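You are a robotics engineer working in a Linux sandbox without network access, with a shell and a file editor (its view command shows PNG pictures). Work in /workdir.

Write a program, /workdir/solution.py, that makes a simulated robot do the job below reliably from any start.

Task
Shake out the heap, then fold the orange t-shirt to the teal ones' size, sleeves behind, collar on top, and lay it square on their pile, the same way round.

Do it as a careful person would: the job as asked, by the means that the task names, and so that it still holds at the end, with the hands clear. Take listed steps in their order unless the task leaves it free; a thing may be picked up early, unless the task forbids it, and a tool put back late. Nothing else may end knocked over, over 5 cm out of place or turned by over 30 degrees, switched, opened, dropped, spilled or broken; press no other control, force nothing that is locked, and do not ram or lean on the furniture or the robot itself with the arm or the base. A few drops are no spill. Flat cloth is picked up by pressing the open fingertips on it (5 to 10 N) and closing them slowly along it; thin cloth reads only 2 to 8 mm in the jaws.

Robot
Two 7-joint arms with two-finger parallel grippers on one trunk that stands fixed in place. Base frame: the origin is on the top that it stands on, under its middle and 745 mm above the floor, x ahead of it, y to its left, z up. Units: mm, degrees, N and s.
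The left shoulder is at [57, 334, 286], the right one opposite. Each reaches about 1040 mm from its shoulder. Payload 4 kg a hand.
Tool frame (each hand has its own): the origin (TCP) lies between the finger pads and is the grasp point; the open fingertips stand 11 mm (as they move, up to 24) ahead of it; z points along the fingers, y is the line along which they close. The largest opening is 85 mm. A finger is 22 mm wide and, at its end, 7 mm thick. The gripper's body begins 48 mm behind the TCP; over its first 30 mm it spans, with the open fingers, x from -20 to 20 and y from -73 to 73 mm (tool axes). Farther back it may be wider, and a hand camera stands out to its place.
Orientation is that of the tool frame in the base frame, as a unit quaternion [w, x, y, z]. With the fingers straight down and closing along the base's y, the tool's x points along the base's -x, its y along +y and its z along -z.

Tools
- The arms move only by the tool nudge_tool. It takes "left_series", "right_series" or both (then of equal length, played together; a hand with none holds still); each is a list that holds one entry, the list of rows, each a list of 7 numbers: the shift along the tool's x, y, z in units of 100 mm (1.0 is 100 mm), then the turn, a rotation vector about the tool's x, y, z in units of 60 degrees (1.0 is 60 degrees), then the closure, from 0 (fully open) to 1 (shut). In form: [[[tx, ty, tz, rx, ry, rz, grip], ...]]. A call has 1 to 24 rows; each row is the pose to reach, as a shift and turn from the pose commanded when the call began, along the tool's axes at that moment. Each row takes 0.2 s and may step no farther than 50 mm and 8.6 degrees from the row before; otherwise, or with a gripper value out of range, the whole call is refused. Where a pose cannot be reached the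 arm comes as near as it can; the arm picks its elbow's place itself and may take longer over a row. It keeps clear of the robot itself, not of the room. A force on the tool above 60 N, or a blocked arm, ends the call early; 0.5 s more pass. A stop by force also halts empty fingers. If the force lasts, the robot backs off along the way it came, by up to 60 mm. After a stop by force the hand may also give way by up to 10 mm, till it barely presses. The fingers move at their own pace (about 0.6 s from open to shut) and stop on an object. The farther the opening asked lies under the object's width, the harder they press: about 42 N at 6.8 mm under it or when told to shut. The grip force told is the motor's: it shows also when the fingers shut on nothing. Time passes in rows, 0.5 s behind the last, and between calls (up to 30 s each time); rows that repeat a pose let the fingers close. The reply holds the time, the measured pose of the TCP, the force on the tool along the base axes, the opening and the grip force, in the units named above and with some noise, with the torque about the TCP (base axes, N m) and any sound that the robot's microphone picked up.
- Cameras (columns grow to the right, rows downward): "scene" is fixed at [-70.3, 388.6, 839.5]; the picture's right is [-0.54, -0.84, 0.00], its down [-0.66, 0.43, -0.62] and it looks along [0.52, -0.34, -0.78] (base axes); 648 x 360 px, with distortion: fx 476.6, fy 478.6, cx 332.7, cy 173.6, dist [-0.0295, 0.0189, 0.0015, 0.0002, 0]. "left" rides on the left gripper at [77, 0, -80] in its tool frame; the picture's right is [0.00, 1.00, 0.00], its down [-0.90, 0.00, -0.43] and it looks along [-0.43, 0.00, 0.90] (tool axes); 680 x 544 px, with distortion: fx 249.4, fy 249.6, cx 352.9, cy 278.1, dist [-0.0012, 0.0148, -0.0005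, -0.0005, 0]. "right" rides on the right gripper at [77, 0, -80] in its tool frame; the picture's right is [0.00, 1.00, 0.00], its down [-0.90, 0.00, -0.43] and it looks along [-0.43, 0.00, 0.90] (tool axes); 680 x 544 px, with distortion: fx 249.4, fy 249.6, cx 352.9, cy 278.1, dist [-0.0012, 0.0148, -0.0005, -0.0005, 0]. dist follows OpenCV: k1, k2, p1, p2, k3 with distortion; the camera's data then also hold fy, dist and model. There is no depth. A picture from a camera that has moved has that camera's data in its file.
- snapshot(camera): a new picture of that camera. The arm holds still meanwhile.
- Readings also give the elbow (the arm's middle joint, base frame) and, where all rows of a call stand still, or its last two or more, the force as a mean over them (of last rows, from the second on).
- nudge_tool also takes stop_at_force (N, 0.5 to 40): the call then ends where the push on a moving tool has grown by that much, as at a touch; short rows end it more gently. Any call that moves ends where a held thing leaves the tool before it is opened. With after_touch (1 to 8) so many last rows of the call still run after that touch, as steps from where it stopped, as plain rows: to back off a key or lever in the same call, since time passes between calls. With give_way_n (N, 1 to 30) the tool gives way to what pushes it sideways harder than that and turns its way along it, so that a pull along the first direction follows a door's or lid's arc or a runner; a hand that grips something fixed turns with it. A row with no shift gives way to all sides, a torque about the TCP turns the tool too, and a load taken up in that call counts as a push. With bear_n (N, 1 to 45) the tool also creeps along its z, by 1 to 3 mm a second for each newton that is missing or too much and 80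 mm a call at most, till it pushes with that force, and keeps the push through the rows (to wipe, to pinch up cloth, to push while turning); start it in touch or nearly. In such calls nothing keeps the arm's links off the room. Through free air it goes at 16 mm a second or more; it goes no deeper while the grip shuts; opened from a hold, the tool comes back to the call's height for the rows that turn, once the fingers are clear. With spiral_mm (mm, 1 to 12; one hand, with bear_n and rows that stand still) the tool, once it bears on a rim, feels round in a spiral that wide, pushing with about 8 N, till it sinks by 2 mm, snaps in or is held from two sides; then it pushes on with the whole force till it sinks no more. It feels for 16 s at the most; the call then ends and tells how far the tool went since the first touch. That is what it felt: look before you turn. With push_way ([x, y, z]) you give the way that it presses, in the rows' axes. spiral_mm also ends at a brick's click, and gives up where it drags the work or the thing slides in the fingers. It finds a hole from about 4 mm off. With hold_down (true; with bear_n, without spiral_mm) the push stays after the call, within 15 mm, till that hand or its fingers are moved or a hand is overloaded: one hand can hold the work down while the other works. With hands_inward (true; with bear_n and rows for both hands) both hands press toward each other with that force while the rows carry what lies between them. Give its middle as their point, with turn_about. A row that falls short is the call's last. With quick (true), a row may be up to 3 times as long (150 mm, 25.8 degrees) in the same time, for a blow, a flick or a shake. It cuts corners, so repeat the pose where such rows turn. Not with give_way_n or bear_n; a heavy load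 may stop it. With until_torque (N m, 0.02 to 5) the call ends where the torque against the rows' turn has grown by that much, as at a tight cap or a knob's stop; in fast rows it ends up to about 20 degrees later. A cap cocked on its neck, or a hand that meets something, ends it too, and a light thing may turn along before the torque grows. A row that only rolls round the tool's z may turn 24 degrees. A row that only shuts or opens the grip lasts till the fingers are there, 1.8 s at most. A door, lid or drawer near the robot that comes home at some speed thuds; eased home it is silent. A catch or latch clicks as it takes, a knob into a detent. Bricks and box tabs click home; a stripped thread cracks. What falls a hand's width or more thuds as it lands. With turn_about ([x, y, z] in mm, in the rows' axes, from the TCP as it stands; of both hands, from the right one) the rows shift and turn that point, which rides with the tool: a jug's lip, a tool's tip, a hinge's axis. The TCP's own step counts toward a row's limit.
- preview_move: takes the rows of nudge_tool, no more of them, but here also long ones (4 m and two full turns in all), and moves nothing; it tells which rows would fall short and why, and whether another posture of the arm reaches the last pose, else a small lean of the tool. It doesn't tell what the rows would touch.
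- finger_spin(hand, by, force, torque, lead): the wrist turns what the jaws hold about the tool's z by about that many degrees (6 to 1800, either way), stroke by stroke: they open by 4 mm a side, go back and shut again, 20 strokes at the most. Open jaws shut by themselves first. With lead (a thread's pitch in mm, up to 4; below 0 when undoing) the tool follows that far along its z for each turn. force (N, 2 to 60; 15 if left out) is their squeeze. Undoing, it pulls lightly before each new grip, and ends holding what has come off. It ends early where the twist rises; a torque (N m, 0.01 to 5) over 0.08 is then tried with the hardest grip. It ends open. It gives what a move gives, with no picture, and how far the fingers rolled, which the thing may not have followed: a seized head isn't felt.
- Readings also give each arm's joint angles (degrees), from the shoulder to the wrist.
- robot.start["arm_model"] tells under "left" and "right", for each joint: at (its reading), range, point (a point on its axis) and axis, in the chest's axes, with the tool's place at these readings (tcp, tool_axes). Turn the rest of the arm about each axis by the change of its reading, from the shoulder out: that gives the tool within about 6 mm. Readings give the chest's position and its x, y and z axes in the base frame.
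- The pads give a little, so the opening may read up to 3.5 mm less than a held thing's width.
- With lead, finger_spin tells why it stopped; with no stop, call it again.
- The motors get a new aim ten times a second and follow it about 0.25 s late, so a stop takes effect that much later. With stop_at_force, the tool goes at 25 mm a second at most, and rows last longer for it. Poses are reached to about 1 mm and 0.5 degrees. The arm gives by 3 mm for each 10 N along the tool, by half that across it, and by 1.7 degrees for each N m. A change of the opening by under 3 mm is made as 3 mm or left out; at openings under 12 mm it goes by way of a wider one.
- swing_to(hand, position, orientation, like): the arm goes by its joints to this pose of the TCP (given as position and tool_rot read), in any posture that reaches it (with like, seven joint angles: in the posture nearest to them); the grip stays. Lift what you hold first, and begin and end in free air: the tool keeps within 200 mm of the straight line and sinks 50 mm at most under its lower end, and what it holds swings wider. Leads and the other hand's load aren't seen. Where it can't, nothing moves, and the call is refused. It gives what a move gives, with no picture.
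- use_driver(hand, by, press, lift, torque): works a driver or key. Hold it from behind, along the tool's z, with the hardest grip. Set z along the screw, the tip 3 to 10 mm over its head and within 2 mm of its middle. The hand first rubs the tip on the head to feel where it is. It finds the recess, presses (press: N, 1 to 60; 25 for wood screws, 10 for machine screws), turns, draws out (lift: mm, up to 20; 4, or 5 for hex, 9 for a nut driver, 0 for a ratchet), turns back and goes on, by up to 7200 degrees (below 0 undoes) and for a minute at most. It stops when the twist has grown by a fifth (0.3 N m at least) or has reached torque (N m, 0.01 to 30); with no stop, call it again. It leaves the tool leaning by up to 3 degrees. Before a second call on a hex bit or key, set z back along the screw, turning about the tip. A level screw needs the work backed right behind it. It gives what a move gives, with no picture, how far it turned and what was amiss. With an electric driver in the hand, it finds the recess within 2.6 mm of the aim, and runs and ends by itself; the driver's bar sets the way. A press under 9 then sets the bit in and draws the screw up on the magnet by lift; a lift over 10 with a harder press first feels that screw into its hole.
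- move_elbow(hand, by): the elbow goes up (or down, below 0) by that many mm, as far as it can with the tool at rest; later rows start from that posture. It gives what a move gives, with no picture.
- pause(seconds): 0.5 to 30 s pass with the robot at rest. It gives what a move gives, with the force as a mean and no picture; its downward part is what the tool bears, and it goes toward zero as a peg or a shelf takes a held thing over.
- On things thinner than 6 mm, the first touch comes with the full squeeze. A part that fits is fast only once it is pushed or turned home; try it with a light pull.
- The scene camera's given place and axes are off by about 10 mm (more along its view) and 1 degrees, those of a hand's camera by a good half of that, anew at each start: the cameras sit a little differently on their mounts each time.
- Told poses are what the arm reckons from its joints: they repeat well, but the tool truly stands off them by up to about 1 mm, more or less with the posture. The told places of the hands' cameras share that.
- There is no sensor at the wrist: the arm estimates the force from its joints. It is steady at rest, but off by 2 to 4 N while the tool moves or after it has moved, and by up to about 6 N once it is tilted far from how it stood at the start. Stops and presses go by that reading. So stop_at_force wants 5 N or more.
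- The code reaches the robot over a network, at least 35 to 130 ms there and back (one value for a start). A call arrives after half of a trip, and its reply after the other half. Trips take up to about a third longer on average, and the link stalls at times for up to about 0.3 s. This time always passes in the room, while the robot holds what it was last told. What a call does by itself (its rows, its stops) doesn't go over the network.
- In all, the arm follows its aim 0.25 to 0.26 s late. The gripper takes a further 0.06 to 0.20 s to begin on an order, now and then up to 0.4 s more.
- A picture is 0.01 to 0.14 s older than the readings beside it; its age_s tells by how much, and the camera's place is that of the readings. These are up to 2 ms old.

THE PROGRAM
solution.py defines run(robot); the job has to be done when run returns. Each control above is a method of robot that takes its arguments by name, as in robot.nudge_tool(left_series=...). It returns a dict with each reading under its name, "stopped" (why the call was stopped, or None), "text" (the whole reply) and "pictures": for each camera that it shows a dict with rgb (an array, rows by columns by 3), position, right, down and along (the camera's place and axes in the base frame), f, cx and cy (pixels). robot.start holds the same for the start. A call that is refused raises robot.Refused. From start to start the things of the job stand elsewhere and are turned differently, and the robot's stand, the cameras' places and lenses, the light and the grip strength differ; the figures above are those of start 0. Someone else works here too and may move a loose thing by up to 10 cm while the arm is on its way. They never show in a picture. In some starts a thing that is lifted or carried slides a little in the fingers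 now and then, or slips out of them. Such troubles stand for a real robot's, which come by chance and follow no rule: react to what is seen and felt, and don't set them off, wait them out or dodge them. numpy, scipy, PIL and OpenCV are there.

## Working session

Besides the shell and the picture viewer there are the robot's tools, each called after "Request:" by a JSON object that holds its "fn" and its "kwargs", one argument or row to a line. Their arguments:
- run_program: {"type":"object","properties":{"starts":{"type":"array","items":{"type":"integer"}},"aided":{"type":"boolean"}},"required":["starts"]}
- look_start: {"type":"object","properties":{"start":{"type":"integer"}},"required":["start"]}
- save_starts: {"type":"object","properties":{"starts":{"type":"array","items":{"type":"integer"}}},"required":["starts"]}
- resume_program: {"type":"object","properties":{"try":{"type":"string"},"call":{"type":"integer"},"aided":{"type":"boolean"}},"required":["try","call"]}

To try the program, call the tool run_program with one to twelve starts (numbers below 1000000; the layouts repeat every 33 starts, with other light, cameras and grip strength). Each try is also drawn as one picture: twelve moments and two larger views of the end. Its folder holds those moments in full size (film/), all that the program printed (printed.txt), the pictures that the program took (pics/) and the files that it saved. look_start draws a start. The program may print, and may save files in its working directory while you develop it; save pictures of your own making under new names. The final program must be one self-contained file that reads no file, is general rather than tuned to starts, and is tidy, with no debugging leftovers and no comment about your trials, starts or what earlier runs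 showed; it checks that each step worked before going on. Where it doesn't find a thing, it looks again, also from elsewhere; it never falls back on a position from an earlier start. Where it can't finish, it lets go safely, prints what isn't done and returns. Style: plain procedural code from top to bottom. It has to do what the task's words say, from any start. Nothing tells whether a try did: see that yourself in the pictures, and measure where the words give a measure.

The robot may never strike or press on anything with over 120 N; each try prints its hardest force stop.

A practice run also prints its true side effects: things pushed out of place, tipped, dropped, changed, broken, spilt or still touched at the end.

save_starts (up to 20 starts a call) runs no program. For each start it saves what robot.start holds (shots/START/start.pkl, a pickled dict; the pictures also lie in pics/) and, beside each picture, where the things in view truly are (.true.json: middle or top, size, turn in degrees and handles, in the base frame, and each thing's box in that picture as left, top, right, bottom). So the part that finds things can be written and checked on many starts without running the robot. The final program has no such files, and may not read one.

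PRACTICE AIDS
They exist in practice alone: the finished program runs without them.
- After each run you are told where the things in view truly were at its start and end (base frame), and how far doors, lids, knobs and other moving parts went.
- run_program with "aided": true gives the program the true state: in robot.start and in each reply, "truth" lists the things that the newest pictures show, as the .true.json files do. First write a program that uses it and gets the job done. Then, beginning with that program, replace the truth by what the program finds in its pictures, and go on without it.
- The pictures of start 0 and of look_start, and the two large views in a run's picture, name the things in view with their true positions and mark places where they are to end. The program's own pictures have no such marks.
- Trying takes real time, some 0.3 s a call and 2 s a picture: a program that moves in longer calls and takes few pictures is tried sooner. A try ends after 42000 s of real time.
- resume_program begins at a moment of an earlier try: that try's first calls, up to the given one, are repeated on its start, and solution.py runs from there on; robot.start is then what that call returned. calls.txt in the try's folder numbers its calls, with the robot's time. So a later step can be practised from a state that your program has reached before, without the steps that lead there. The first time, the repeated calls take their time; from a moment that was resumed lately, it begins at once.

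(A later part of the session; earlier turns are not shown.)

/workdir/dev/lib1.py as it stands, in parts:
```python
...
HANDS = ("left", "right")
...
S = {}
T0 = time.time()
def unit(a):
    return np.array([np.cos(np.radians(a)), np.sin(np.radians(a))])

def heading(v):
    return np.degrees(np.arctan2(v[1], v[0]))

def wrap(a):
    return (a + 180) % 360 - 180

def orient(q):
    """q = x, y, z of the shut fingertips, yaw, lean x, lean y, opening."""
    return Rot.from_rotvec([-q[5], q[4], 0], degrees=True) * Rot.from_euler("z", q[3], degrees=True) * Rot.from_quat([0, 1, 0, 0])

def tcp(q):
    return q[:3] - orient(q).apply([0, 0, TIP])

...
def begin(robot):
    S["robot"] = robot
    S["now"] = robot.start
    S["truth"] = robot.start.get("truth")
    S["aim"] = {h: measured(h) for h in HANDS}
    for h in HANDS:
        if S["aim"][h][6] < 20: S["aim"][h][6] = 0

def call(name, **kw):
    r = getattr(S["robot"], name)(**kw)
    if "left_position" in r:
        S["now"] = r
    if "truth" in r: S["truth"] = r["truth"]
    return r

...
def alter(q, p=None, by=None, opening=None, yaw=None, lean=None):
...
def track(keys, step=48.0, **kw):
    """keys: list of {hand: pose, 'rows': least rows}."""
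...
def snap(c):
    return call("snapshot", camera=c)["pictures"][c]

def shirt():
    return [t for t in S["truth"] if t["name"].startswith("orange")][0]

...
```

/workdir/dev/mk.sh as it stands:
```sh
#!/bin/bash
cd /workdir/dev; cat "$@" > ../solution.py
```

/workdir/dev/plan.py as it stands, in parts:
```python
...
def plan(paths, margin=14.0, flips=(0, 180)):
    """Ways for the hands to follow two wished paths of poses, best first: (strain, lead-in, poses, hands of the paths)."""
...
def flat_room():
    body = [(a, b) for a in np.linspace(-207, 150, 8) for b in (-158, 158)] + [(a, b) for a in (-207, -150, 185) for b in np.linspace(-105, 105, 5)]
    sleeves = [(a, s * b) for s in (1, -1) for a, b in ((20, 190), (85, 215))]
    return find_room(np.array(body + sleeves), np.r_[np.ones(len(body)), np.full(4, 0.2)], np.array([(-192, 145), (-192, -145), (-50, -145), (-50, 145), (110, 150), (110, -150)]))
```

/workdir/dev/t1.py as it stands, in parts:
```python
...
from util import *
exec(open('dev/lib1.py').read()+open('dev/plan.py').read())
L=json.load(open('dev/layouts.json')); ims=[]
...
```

View /workdir/pics/v.png

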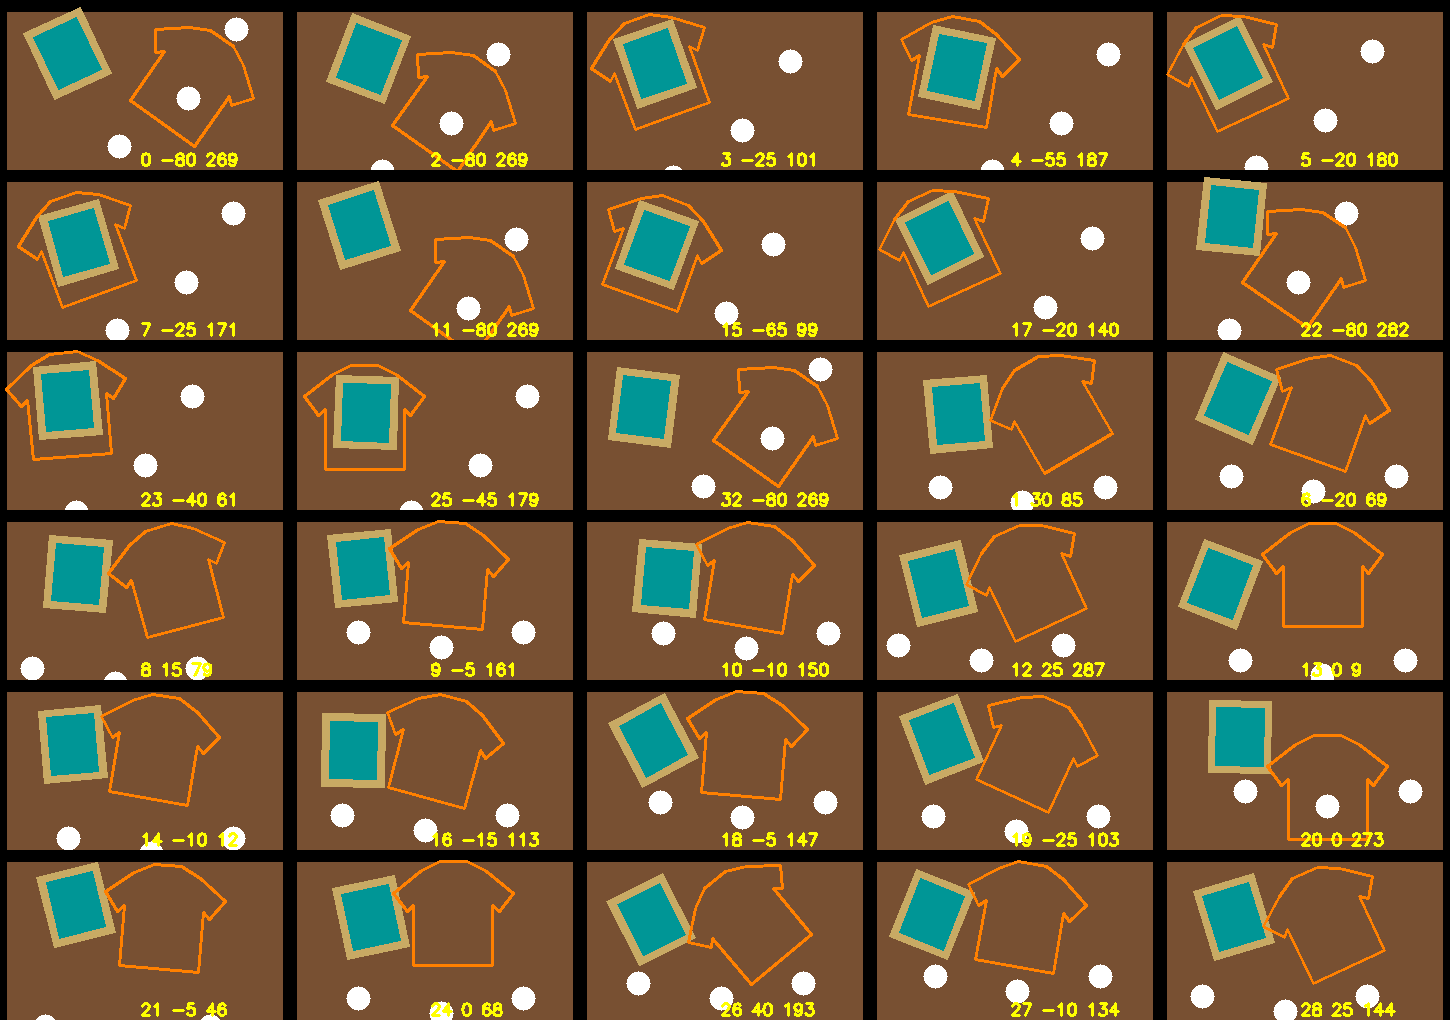

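```bash
cd /workdir; python3 - <<'EOF'
s=open('dev/plan.py').read()
s=s.replace("for a in (-207, -150, 185) for b in np.linspace(-105, 105, 5)]","for a in (-207, 185) for b in np.linspace(-105, 105, 5)] + [(a, b) for a in (-130, -50, 30, 110) for b in (-80, 0, 80)]")
open('dev/plan.py','w').write(s)
EOF
python3 dev/t1.py; python3 -c "
import cv2; cv2.imwrite('pics/v.png',cv2.imread('pics/v.png')[:510])"
cat > dev/act.py <<'EOF'

def rows_for(h, poses):
    p0, r0 = tcp(S["aim"][h]), orient(S["aim"][h]).inv()
    return [[[float(v) for v in (*(r0.apply(tcp(q) - p0) / 100), *((r0 * orient(q)).as_rotvec(degrees=True) / 60), np.clip(1 - q[6] / 85, 0, 1))] for q in poses]]

def key(pair, **more):
    return dict(zip(HANDS, pair)) | more

def choose(paths, tag="", **kw):
    t = time.process_time()
    ways = plan(paths, **kw)
    for i, (strain, lead, poses, order) in enumerate(ways[:3]):
        seq = np.concatenate([lead, poses])[:24]
        try:
            text = call("preview_move", **{h + "_series": rows_for(h, seq[:, k]) for k, h in enumerate(HANDS)})["text"]
        except S["robot"].Refused as e:
            text = str(e)
        if "short" not in text:
            if strain > 30 or i: print("  plan", tag, i, "strain %.0f" % strain, "lean %.0f" % np.linalg.norm(poses[..., 4:6], axis=-1).max())
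            return lead, poses, order
        print("  preview", tag, i, "strain %.0f" % strain, text[:170])
    return ways[0][1:]

def frame(origin, way):
    axes = np.array([unit(way), unit(way + 90)])
    return lambda a, b, z, yaw=0, opening=0, lean=(0, 0): np.array([*(origin + np.array([a, b]) @ axes), z, way + yaw, *(np.array(lean) @ axes), opening], float)

def back(q, by):
    return alter(q, by=orient(q).apply([0, 0, -by]))

def pinch(pair):
    keys = [key([back(q, 14) for q in pair]), key(pair), key([back(q, -0.3) for q in pair])]
    n = int(np.ceil(max(q[6] for q in pair) / 16))
    keys += [key([alter(q, by=orient(q).apply([0.8 if k % 2 else -0.8, 0, 0]), opening=q[6] * max(0, 1 - (k + 1) / n)) for q in pair]) for k in range(n + 1)]
    return track(keys)

def handle(tag, paths, slow=48, away=None, opening=30):
    """Pinch at the first poses, carry through the others, let go, and draw off."""
    away = away if away is not None else [(0, 0, 0)] * 2
    full = [[alter(p[0], by=[0, 0, 90]), *p, alter(p[-1], by=np.array(a) + [0, 0, 12], opening=opening), alter(p[-1], by=np.array(a) + [0, 0, 100], opening=opening)] for p, a in zip(paths, away)]
    lead, poses, order = choose(full, tag)
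    ok = track([key(p) for p in (*lead, poses[0])], step=110)
    ok = pinch(poses[1])
    g = [S["now"][h + "_finger_gap"] for h in HANDS], [S["now"][h + "_wrist_force"][2] for h in HANDS]
    ok = track([key(p) for p in poses[2:-2]], step=slow)
    g += [S["now"][h + "_finger_gap"] for h in HANDS],
    snap("scene")
    track([key([alter(q, by=[0, 0, 3], opening=opening) for q in poses[-3]]), key([alter(q, by=[0, 0, 7], opening=opening) for q in poses[-3]], rows=2), key(poses[-2]), key(poses[-1])])
    print(tag, "t=%.0f real %.0f" % (S["now"]["time"], time.time() - T0), *g, shirt()["lies_open"], shirt()["top_z"])

def look(centre, way, height=330):
    f = frame(centre, way)
    lead, poses, _ = choose([[f(0, 130, height, -90, 45)], [f(0, -130, height, 90, 45)]], "look")
    track([key(p) for p in (*lead, poses[0])], step=110)
    return [snap(h) for h in HANDS]
EOF
cat > dev/e5.py <<'EOF'
def run(robot):
    begin(robot)
    s=shirt(); c=np.array(s["centre"][:2])
    i,o=min(LAYOUTS.items(),key=lambda kv:np.linalg.norm(c-kv[1]["heap"]))
    V=VARS[int(i)]; print(i,V)
    S['table']=(o['a'],o['front']-45,o['left'],o['left']-1090); S['pile']=(np.array(o['tray'])+[-2,-5],o['yaw']-89)
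    for k,h in enumerate(HANDS):
        if abs(S["now"][h+"_joint angles"][2])>25: call("move_elbow",hand=h,by=150)
    mid,way,_=flat_room(); F=frame(mid,way); two=(1,-1)
    e=np.array(s["own_corners"][2:])[:,:2]; a=heading(e[0]-e[1])-90
    paths=[]
    for p,sd in zip(e,two):
        f=frame(p,way+wrap(a-way))
        paths.append([f(10,-8*sd,2,90,45,(0,15*sd)),f(10,32*sd,120,90),F(50,230*sd-25,330,90),F(-110,230*sd-25,280,90),F(-60,228*sd-25,230,90),F(60,222*sd-25,110,90),F(140,200*sd-25,60,90)])
    handle("sleeves",paths,away=[(*(unit(way+90)*25*sd),0) for sd in two])
    look(mid,way)
    s=shirt(); e=np.array(s["own_corners"][:2])[:,:2]; e=e[np.argsort(-e@unit(way+90))]; a=heading(e[0]-e[1])-90
    paths=[]
    for p,sd in zip(e,two):
        f=frame(p,way+wrap(a-way)); w=141*sd
        path=[f(15,-15*sd,-1,90,45),f(25,-15*sd,60,90),F(60,w,400,90),F(245,w,415,90),F(195,w,380,90)]
        if V["side"]=="tube": path+=[F(110,110*sd,300,90-45*sd),F(0,55*sd,190,90-110*sd),F(-110,48*sd,80,90-150*sd),F(-195,44*sd,22,90-170*sd)]
        else: path+=[F(-10,w,180,90),F(-160,w,35,90),F(-200,w-3*sd,15,90)]
        paths.append(path)
    handle("hem",paths,away=[(*(unit(way+90)*15*sd*(V["side"]!="tube")-unit(way)*20),0) for sd in two])
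    look(mid,way)
    s=shirt(); e=np.array(s["own_corners"])[:,:2]; hem=e[:2].mean(0); n=np.array(s["neck"][:2]); way=heading(n-hem); F=frame(hem,way)
    loc=(e-hem)@np.array([unit(way),unit(way+90)]).T
    print("flat",np.round(loc).tolist(),np.linalg.norm(n-hem).round())
    half=V["W"]/2
    for sd in (two if V["side"]!="tube" else ()):
        hc=max(loc[:2],key=lambda p:p[1]*sd); sl=max(loc[2:],key=lambda p:p[1]*sd)
        pts=[(hc[0]+V["h"],abs(hc[1])-12),(sl[0]-12,abs(sl[1])-18) if V["side"]=="end" else (315,150)]
        paths=[]
        for al,b in pts:
            r=b-half-4
            paths.append([F(al,b*sd,-1,0,45)]+[F(al,(half+4+r*np.cos(t))*sd,max(0.85*r*np.sin(t),22),0) for t in np.radians([35,75,120,180])])
        handle("side",paths,slow=30,away=[(*(-unit(way+90)*sd*20),0)]*2,opening=25)
        look(hem+unit(way)*207,way)
    P=frame(*S["pile"]); w=half-18; L=225; edge=398
    if V["fin"] in "YW":
        end=2*(415-L+6)-15 if V["fin"]=="W" else 2*(415-215+6)-15
        r=(end-15)/2
        handle("half",[[F(15,w*sd,0,90,45)]+[F(15+r-r*np.cos(t),w*sd,max(.85*r*np.sin(t),35),90) for t in np.radians([30,65,100,140,180])] for sd in two],away=[(*(unit(way)*20),0)]*2)
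        look(hem+unit(way)*300,way)
    if V["fin"]=="X":
        g=edge-15; fold=415-L-6; r=g-fold
        handle("half",[[F(g,w*sd,0,90,45)]+[F(fold+r*np.cos(t),w*sd,max(.85*r*np.sin(t),25),90) for t in np.radians([30,65,100,140,180])] for sd in two],away=[(*(-unit(way)*20),0)]*2)
        look(hem+unit(way)*100,way)
        top=415-2*L-12; d=V.get("d",85); b=half-14; dw=wrap(S["pile"][1]-way)-(S["pile"][1]-way)
        handle("carry",[[F(top+d,b*sd,0,0,70),F(top+d,b*sd,190,0),P(-112+d+50,b*sd,190,dw),P(-112+d+20,b*sd,90,dw),P(-112+d,b*sd,56,dw)] for sd in two],away=[(*(unit(S["pile"][1]+90)*sd*20),0) for sd in two],opening=45)
    dw=90+wrap(S["pile"][1]-way)-(S["pile"][1]-way); off=[(*(-unit(S["pile"][1])*25),0)]*2
    if V["fin"]=="Y":
        handle("flip",[[F(edge-28,w*sd,0,90,75),F(edge-60,w*sd,120,90),F(edge-170,w*sd,270,90),P(140,w*sd,270,dw),P(95,w*sd,215,dw),P(-60,w*sd,85,dw),P(-85,w*sd,65,dw)] for sd in two],away=off,opening=40)
    if V["fin"]=="W":
        g=415-L+15
        handle("flip",[[F(g,w*sd,0,90,60),F(g+30,w*sd,120,90),F(g+140,w*sd,280,90),P(-135,w*sd,280,dw),P(-90,w*sd,225,dw),P(70,w*sd,85,dw),P(100,w*sd,60,dw)] for sd in two],away=[-np.array(a) for a in off],opening=40)
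    if V["fin"]=="Z":
        g=edge-15
        handle("drape",[[F(g,w*sd,0,90,45),F(g-20,w*sd,120,90),F(g-200,w*sd,445,90),P(-95,w*sd,445,dw),P(-45,w*sd,405,dw),P(120,w*sd,250,dw),P(120,w*sd,232,dw),P(20,w*sd,200,dw),P(-55,w*sd,135,dw),P(-90,w*sd,68,dw)] for sd in two],away=off)
    look(*S["pile"],height=230)
    s=shirt(); print("END",np.round((np.array(s["corners"]+s["own_corners"]+[s["neck"]])[:,:2]-S["pile"][0])@np.array([unit(S["pile"][1]),unit(S["pile"][1]+90)]).T).astype(int).tolist())
VARS={1:dict(side="end",W=180,h=25,fin="X"),6:dict(side="end",W=180,h=25,fin="Y"),8:dict(side="end",W=180,h=60,fin="Z"),13:dict(side="end",W=180,h=60,fin="W"),
14:dict(side="root",W=170,h=25,fin="X",d=115),16:dict(side="root",W=170,h=60,fin="Y"),19:dict(side="root",W=170,h=25,fin="Z"),21:dict(side="root",W=190,h=40,fin="W"),
24:dict(side="tube",W=185,h=25,fin="W"),29:dict(side="end",W=170,h=40,fin="Z"),28:dict(side="root",W=190,h=40,fin="X"),30:dict(side="end",W=190,h=40,fin="Y")}
EOF
python3 -c "
import json; print('LAYOUTS =',json.load(open('dev/layouts.json')))" > dev/lay.py
cat > dev/dry.py <<'EOF'
import sys,pickle,json,numpy as np,time
from scipy.spatial.transform import Rotation as Rot
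for st in map(int,sys.argv[1:]):
    G={}; exec(open('solution.py').read(),G); S=G['S']
    class R:
        class Refused(Exception): pass
        start=pickle.load(open(f'shots/{st}/start.pkl','rb')); t=0; n=0
        start['truth']=json.load(open(f'shots/{st}/pics/000_scene.true.json'))['things']
        def nudge_tool(s,**kw):
            lim=3 if kw.get('quick') else 1
            for h in ('left','right'):
                if h+'_series' in kw:
                    rows=np.vstack([np.zeros(7),kw[h+'_series'][0]]); r=Rot.from_rotvec(rows[:,3:6]*60,degrees=True)
                    assert np.linalg.norm(np.diff(rows[:,:3],axis=0),axis=1).max()<=.5*lim and np.degrees((r[:-1].inv()*r[1:]).magnitude()).max()<=8.6*lim
            s.t+=.6+.2*(len(rows)-1); return s.start|{'time':s.t}
        def move_elbow(s,**kw): return s.start
        def preview_move(s,**kw): return {'text':'ok'}
        def snapshot(s,camera):
            if camera=='right':
                s.n+=1
                if s.n==1: s.room=G['flat_room']()
                F=G['frame'](*s.room[:2]); t=s.start['truth'][0]; h=-110 if s.n==1 else -207
                t['own_corners']=[F(*p,0)[:3].tolist() for p in [(h,158),(h,-158),(100,215),(100,-215)]]; t['neck']=F(185,0,0)[:3].tolist()
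            return s.start
    t=time.process_time(); G['run'](R()); print('cpu',time.process_time()-t)
EOF
dev/mk.sh lib1.py plan.py act.py e5.py lay.py; python3 dev/dry.py 1 19 24
```

```text
0.44054603576660156
1 {'side': 'end', 'W': 180, 'h': 25, 'fin': 'X'}
sleeves t=11 real 1 [85.2, 85.2] [0.0, 0.0] [85.2, 85.2] 0.21 100.0
hem t=25 real 1 [85.2, 85.2] [0.0, 0.0] [85.2, 85.2] 0.21 100.0
flat [[0.0, 158.0], [-0.0, -158.0], [307.0, 215.0], [307.0, -215.0]] 392.0
side t=35 real 2 [85.2, 85.2] [0.0, 0.0] [85.2, 85.2] 0.21 100.0
side t=47 real 2 [85.2, 85.2] [0.0, 0.0] [85.2, 85.2] 0.21 100.0
half t=58 real 2 [85.2, 85.2] [0.0, 0.0] [85.2, 85.2] 0.21 100.0
carry t=70 real 3 [85.2, 85.2] [0.0, 0.0] [85.2, 85.2] 0.21 100.0
END [[-118, -313], [56, -395], [75, -298], [-53, -172], [-269, -324], [-140, -613], [-11, -147], [164, -540], [154, -309]]
cpu 2.781423199
19 {'side': 'root', 'W': 170, 'h': 25, 'fin': 'Z'}
sleeves t=11 real 1 [85.2, 85.2] [0.0, 0.0] [85.2, 85.2] 0.21 101.0
hem t=25 real 1 [85.2, 85.2] [0.0, 0.0] [85.2, 85.2] 0.21 101.0
flat [[-0.0, 158.0], [0.0, -158.0], [307.0, 215.0], [307.0, -215.0]] 392.0
side t=35 real 2 [85.2, 85.2] [0.0, 0.0] [85.2, 85.2] 0.21 101.0
side t=45 real 2 [85.2, 85.2] [0.0, 0.0] [85.2, 85.2] 0.21 101.0
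drape t=61 real 3 [85.2, 85.2] [0.0, 0.0] [85.2, 85.2] 0.21 101.0
END [[-239, -294], [-100, -430], [-51, -344], [-130, -183], [-238, -62], [-428, -315], [42, -202], [-217, -545], [-20, -424]]
cpu 2.7204942580000004
24 {'side': 'tube', 'W': 185, 'h': 25, 'fin': 'W'}
sleeves t=11 real 1 [85.2, 85.2] [0.0, 0.0] [85.2, 85.2] 0.21 101.0
hem t=29 real 1 [85.2, 85.2] [0.0, 0.0] [85.2, 85.2] 0.21 101.0
flat [[0.0, 158.0], [0.0, -158.0], [307.0, 215.0], [307.0, -215.0]] 392.0
half t=42 real 2 [85.2, 85.2] [0.0, 0.0] [85.2, 85.2] 0.21 101.0
flip t=55 real 2 [85.2, 85.2] [0.0, 0.0] [85.2, 85.2] 0.21 101.0
END [[-129, -345], [58, -396], [61, -297], [-88, -194], [-224, -131], [-295, -439], [88, -144], [-9, -563], [122, -373]]
cpu 2.0203772419999995
```

View /workdir/pics/v.png

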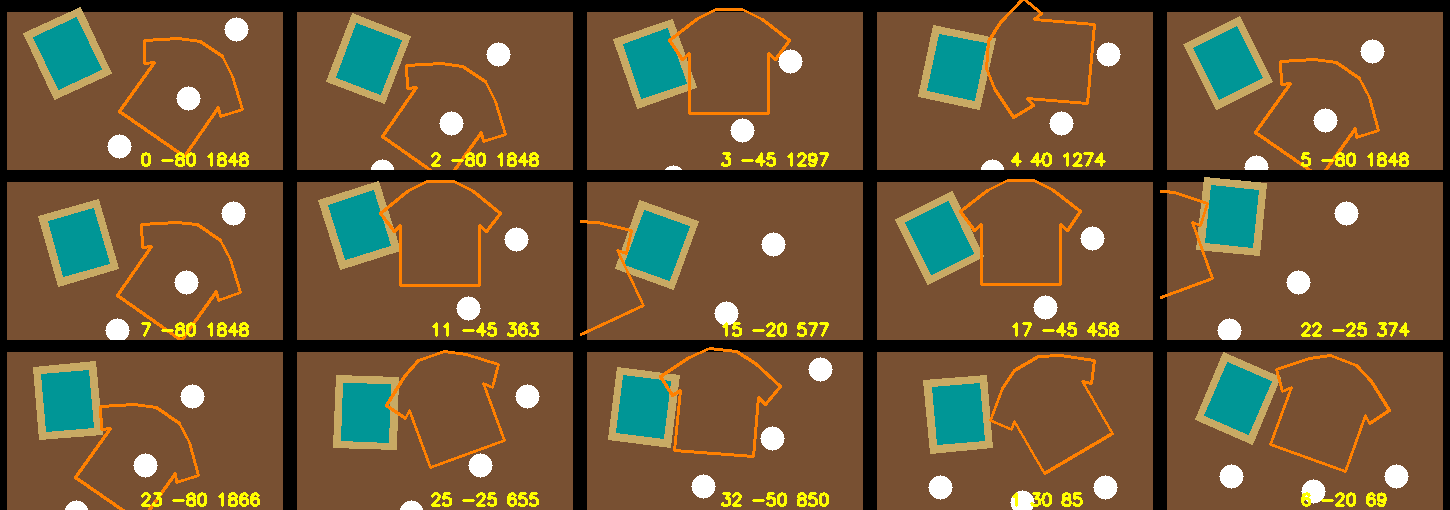

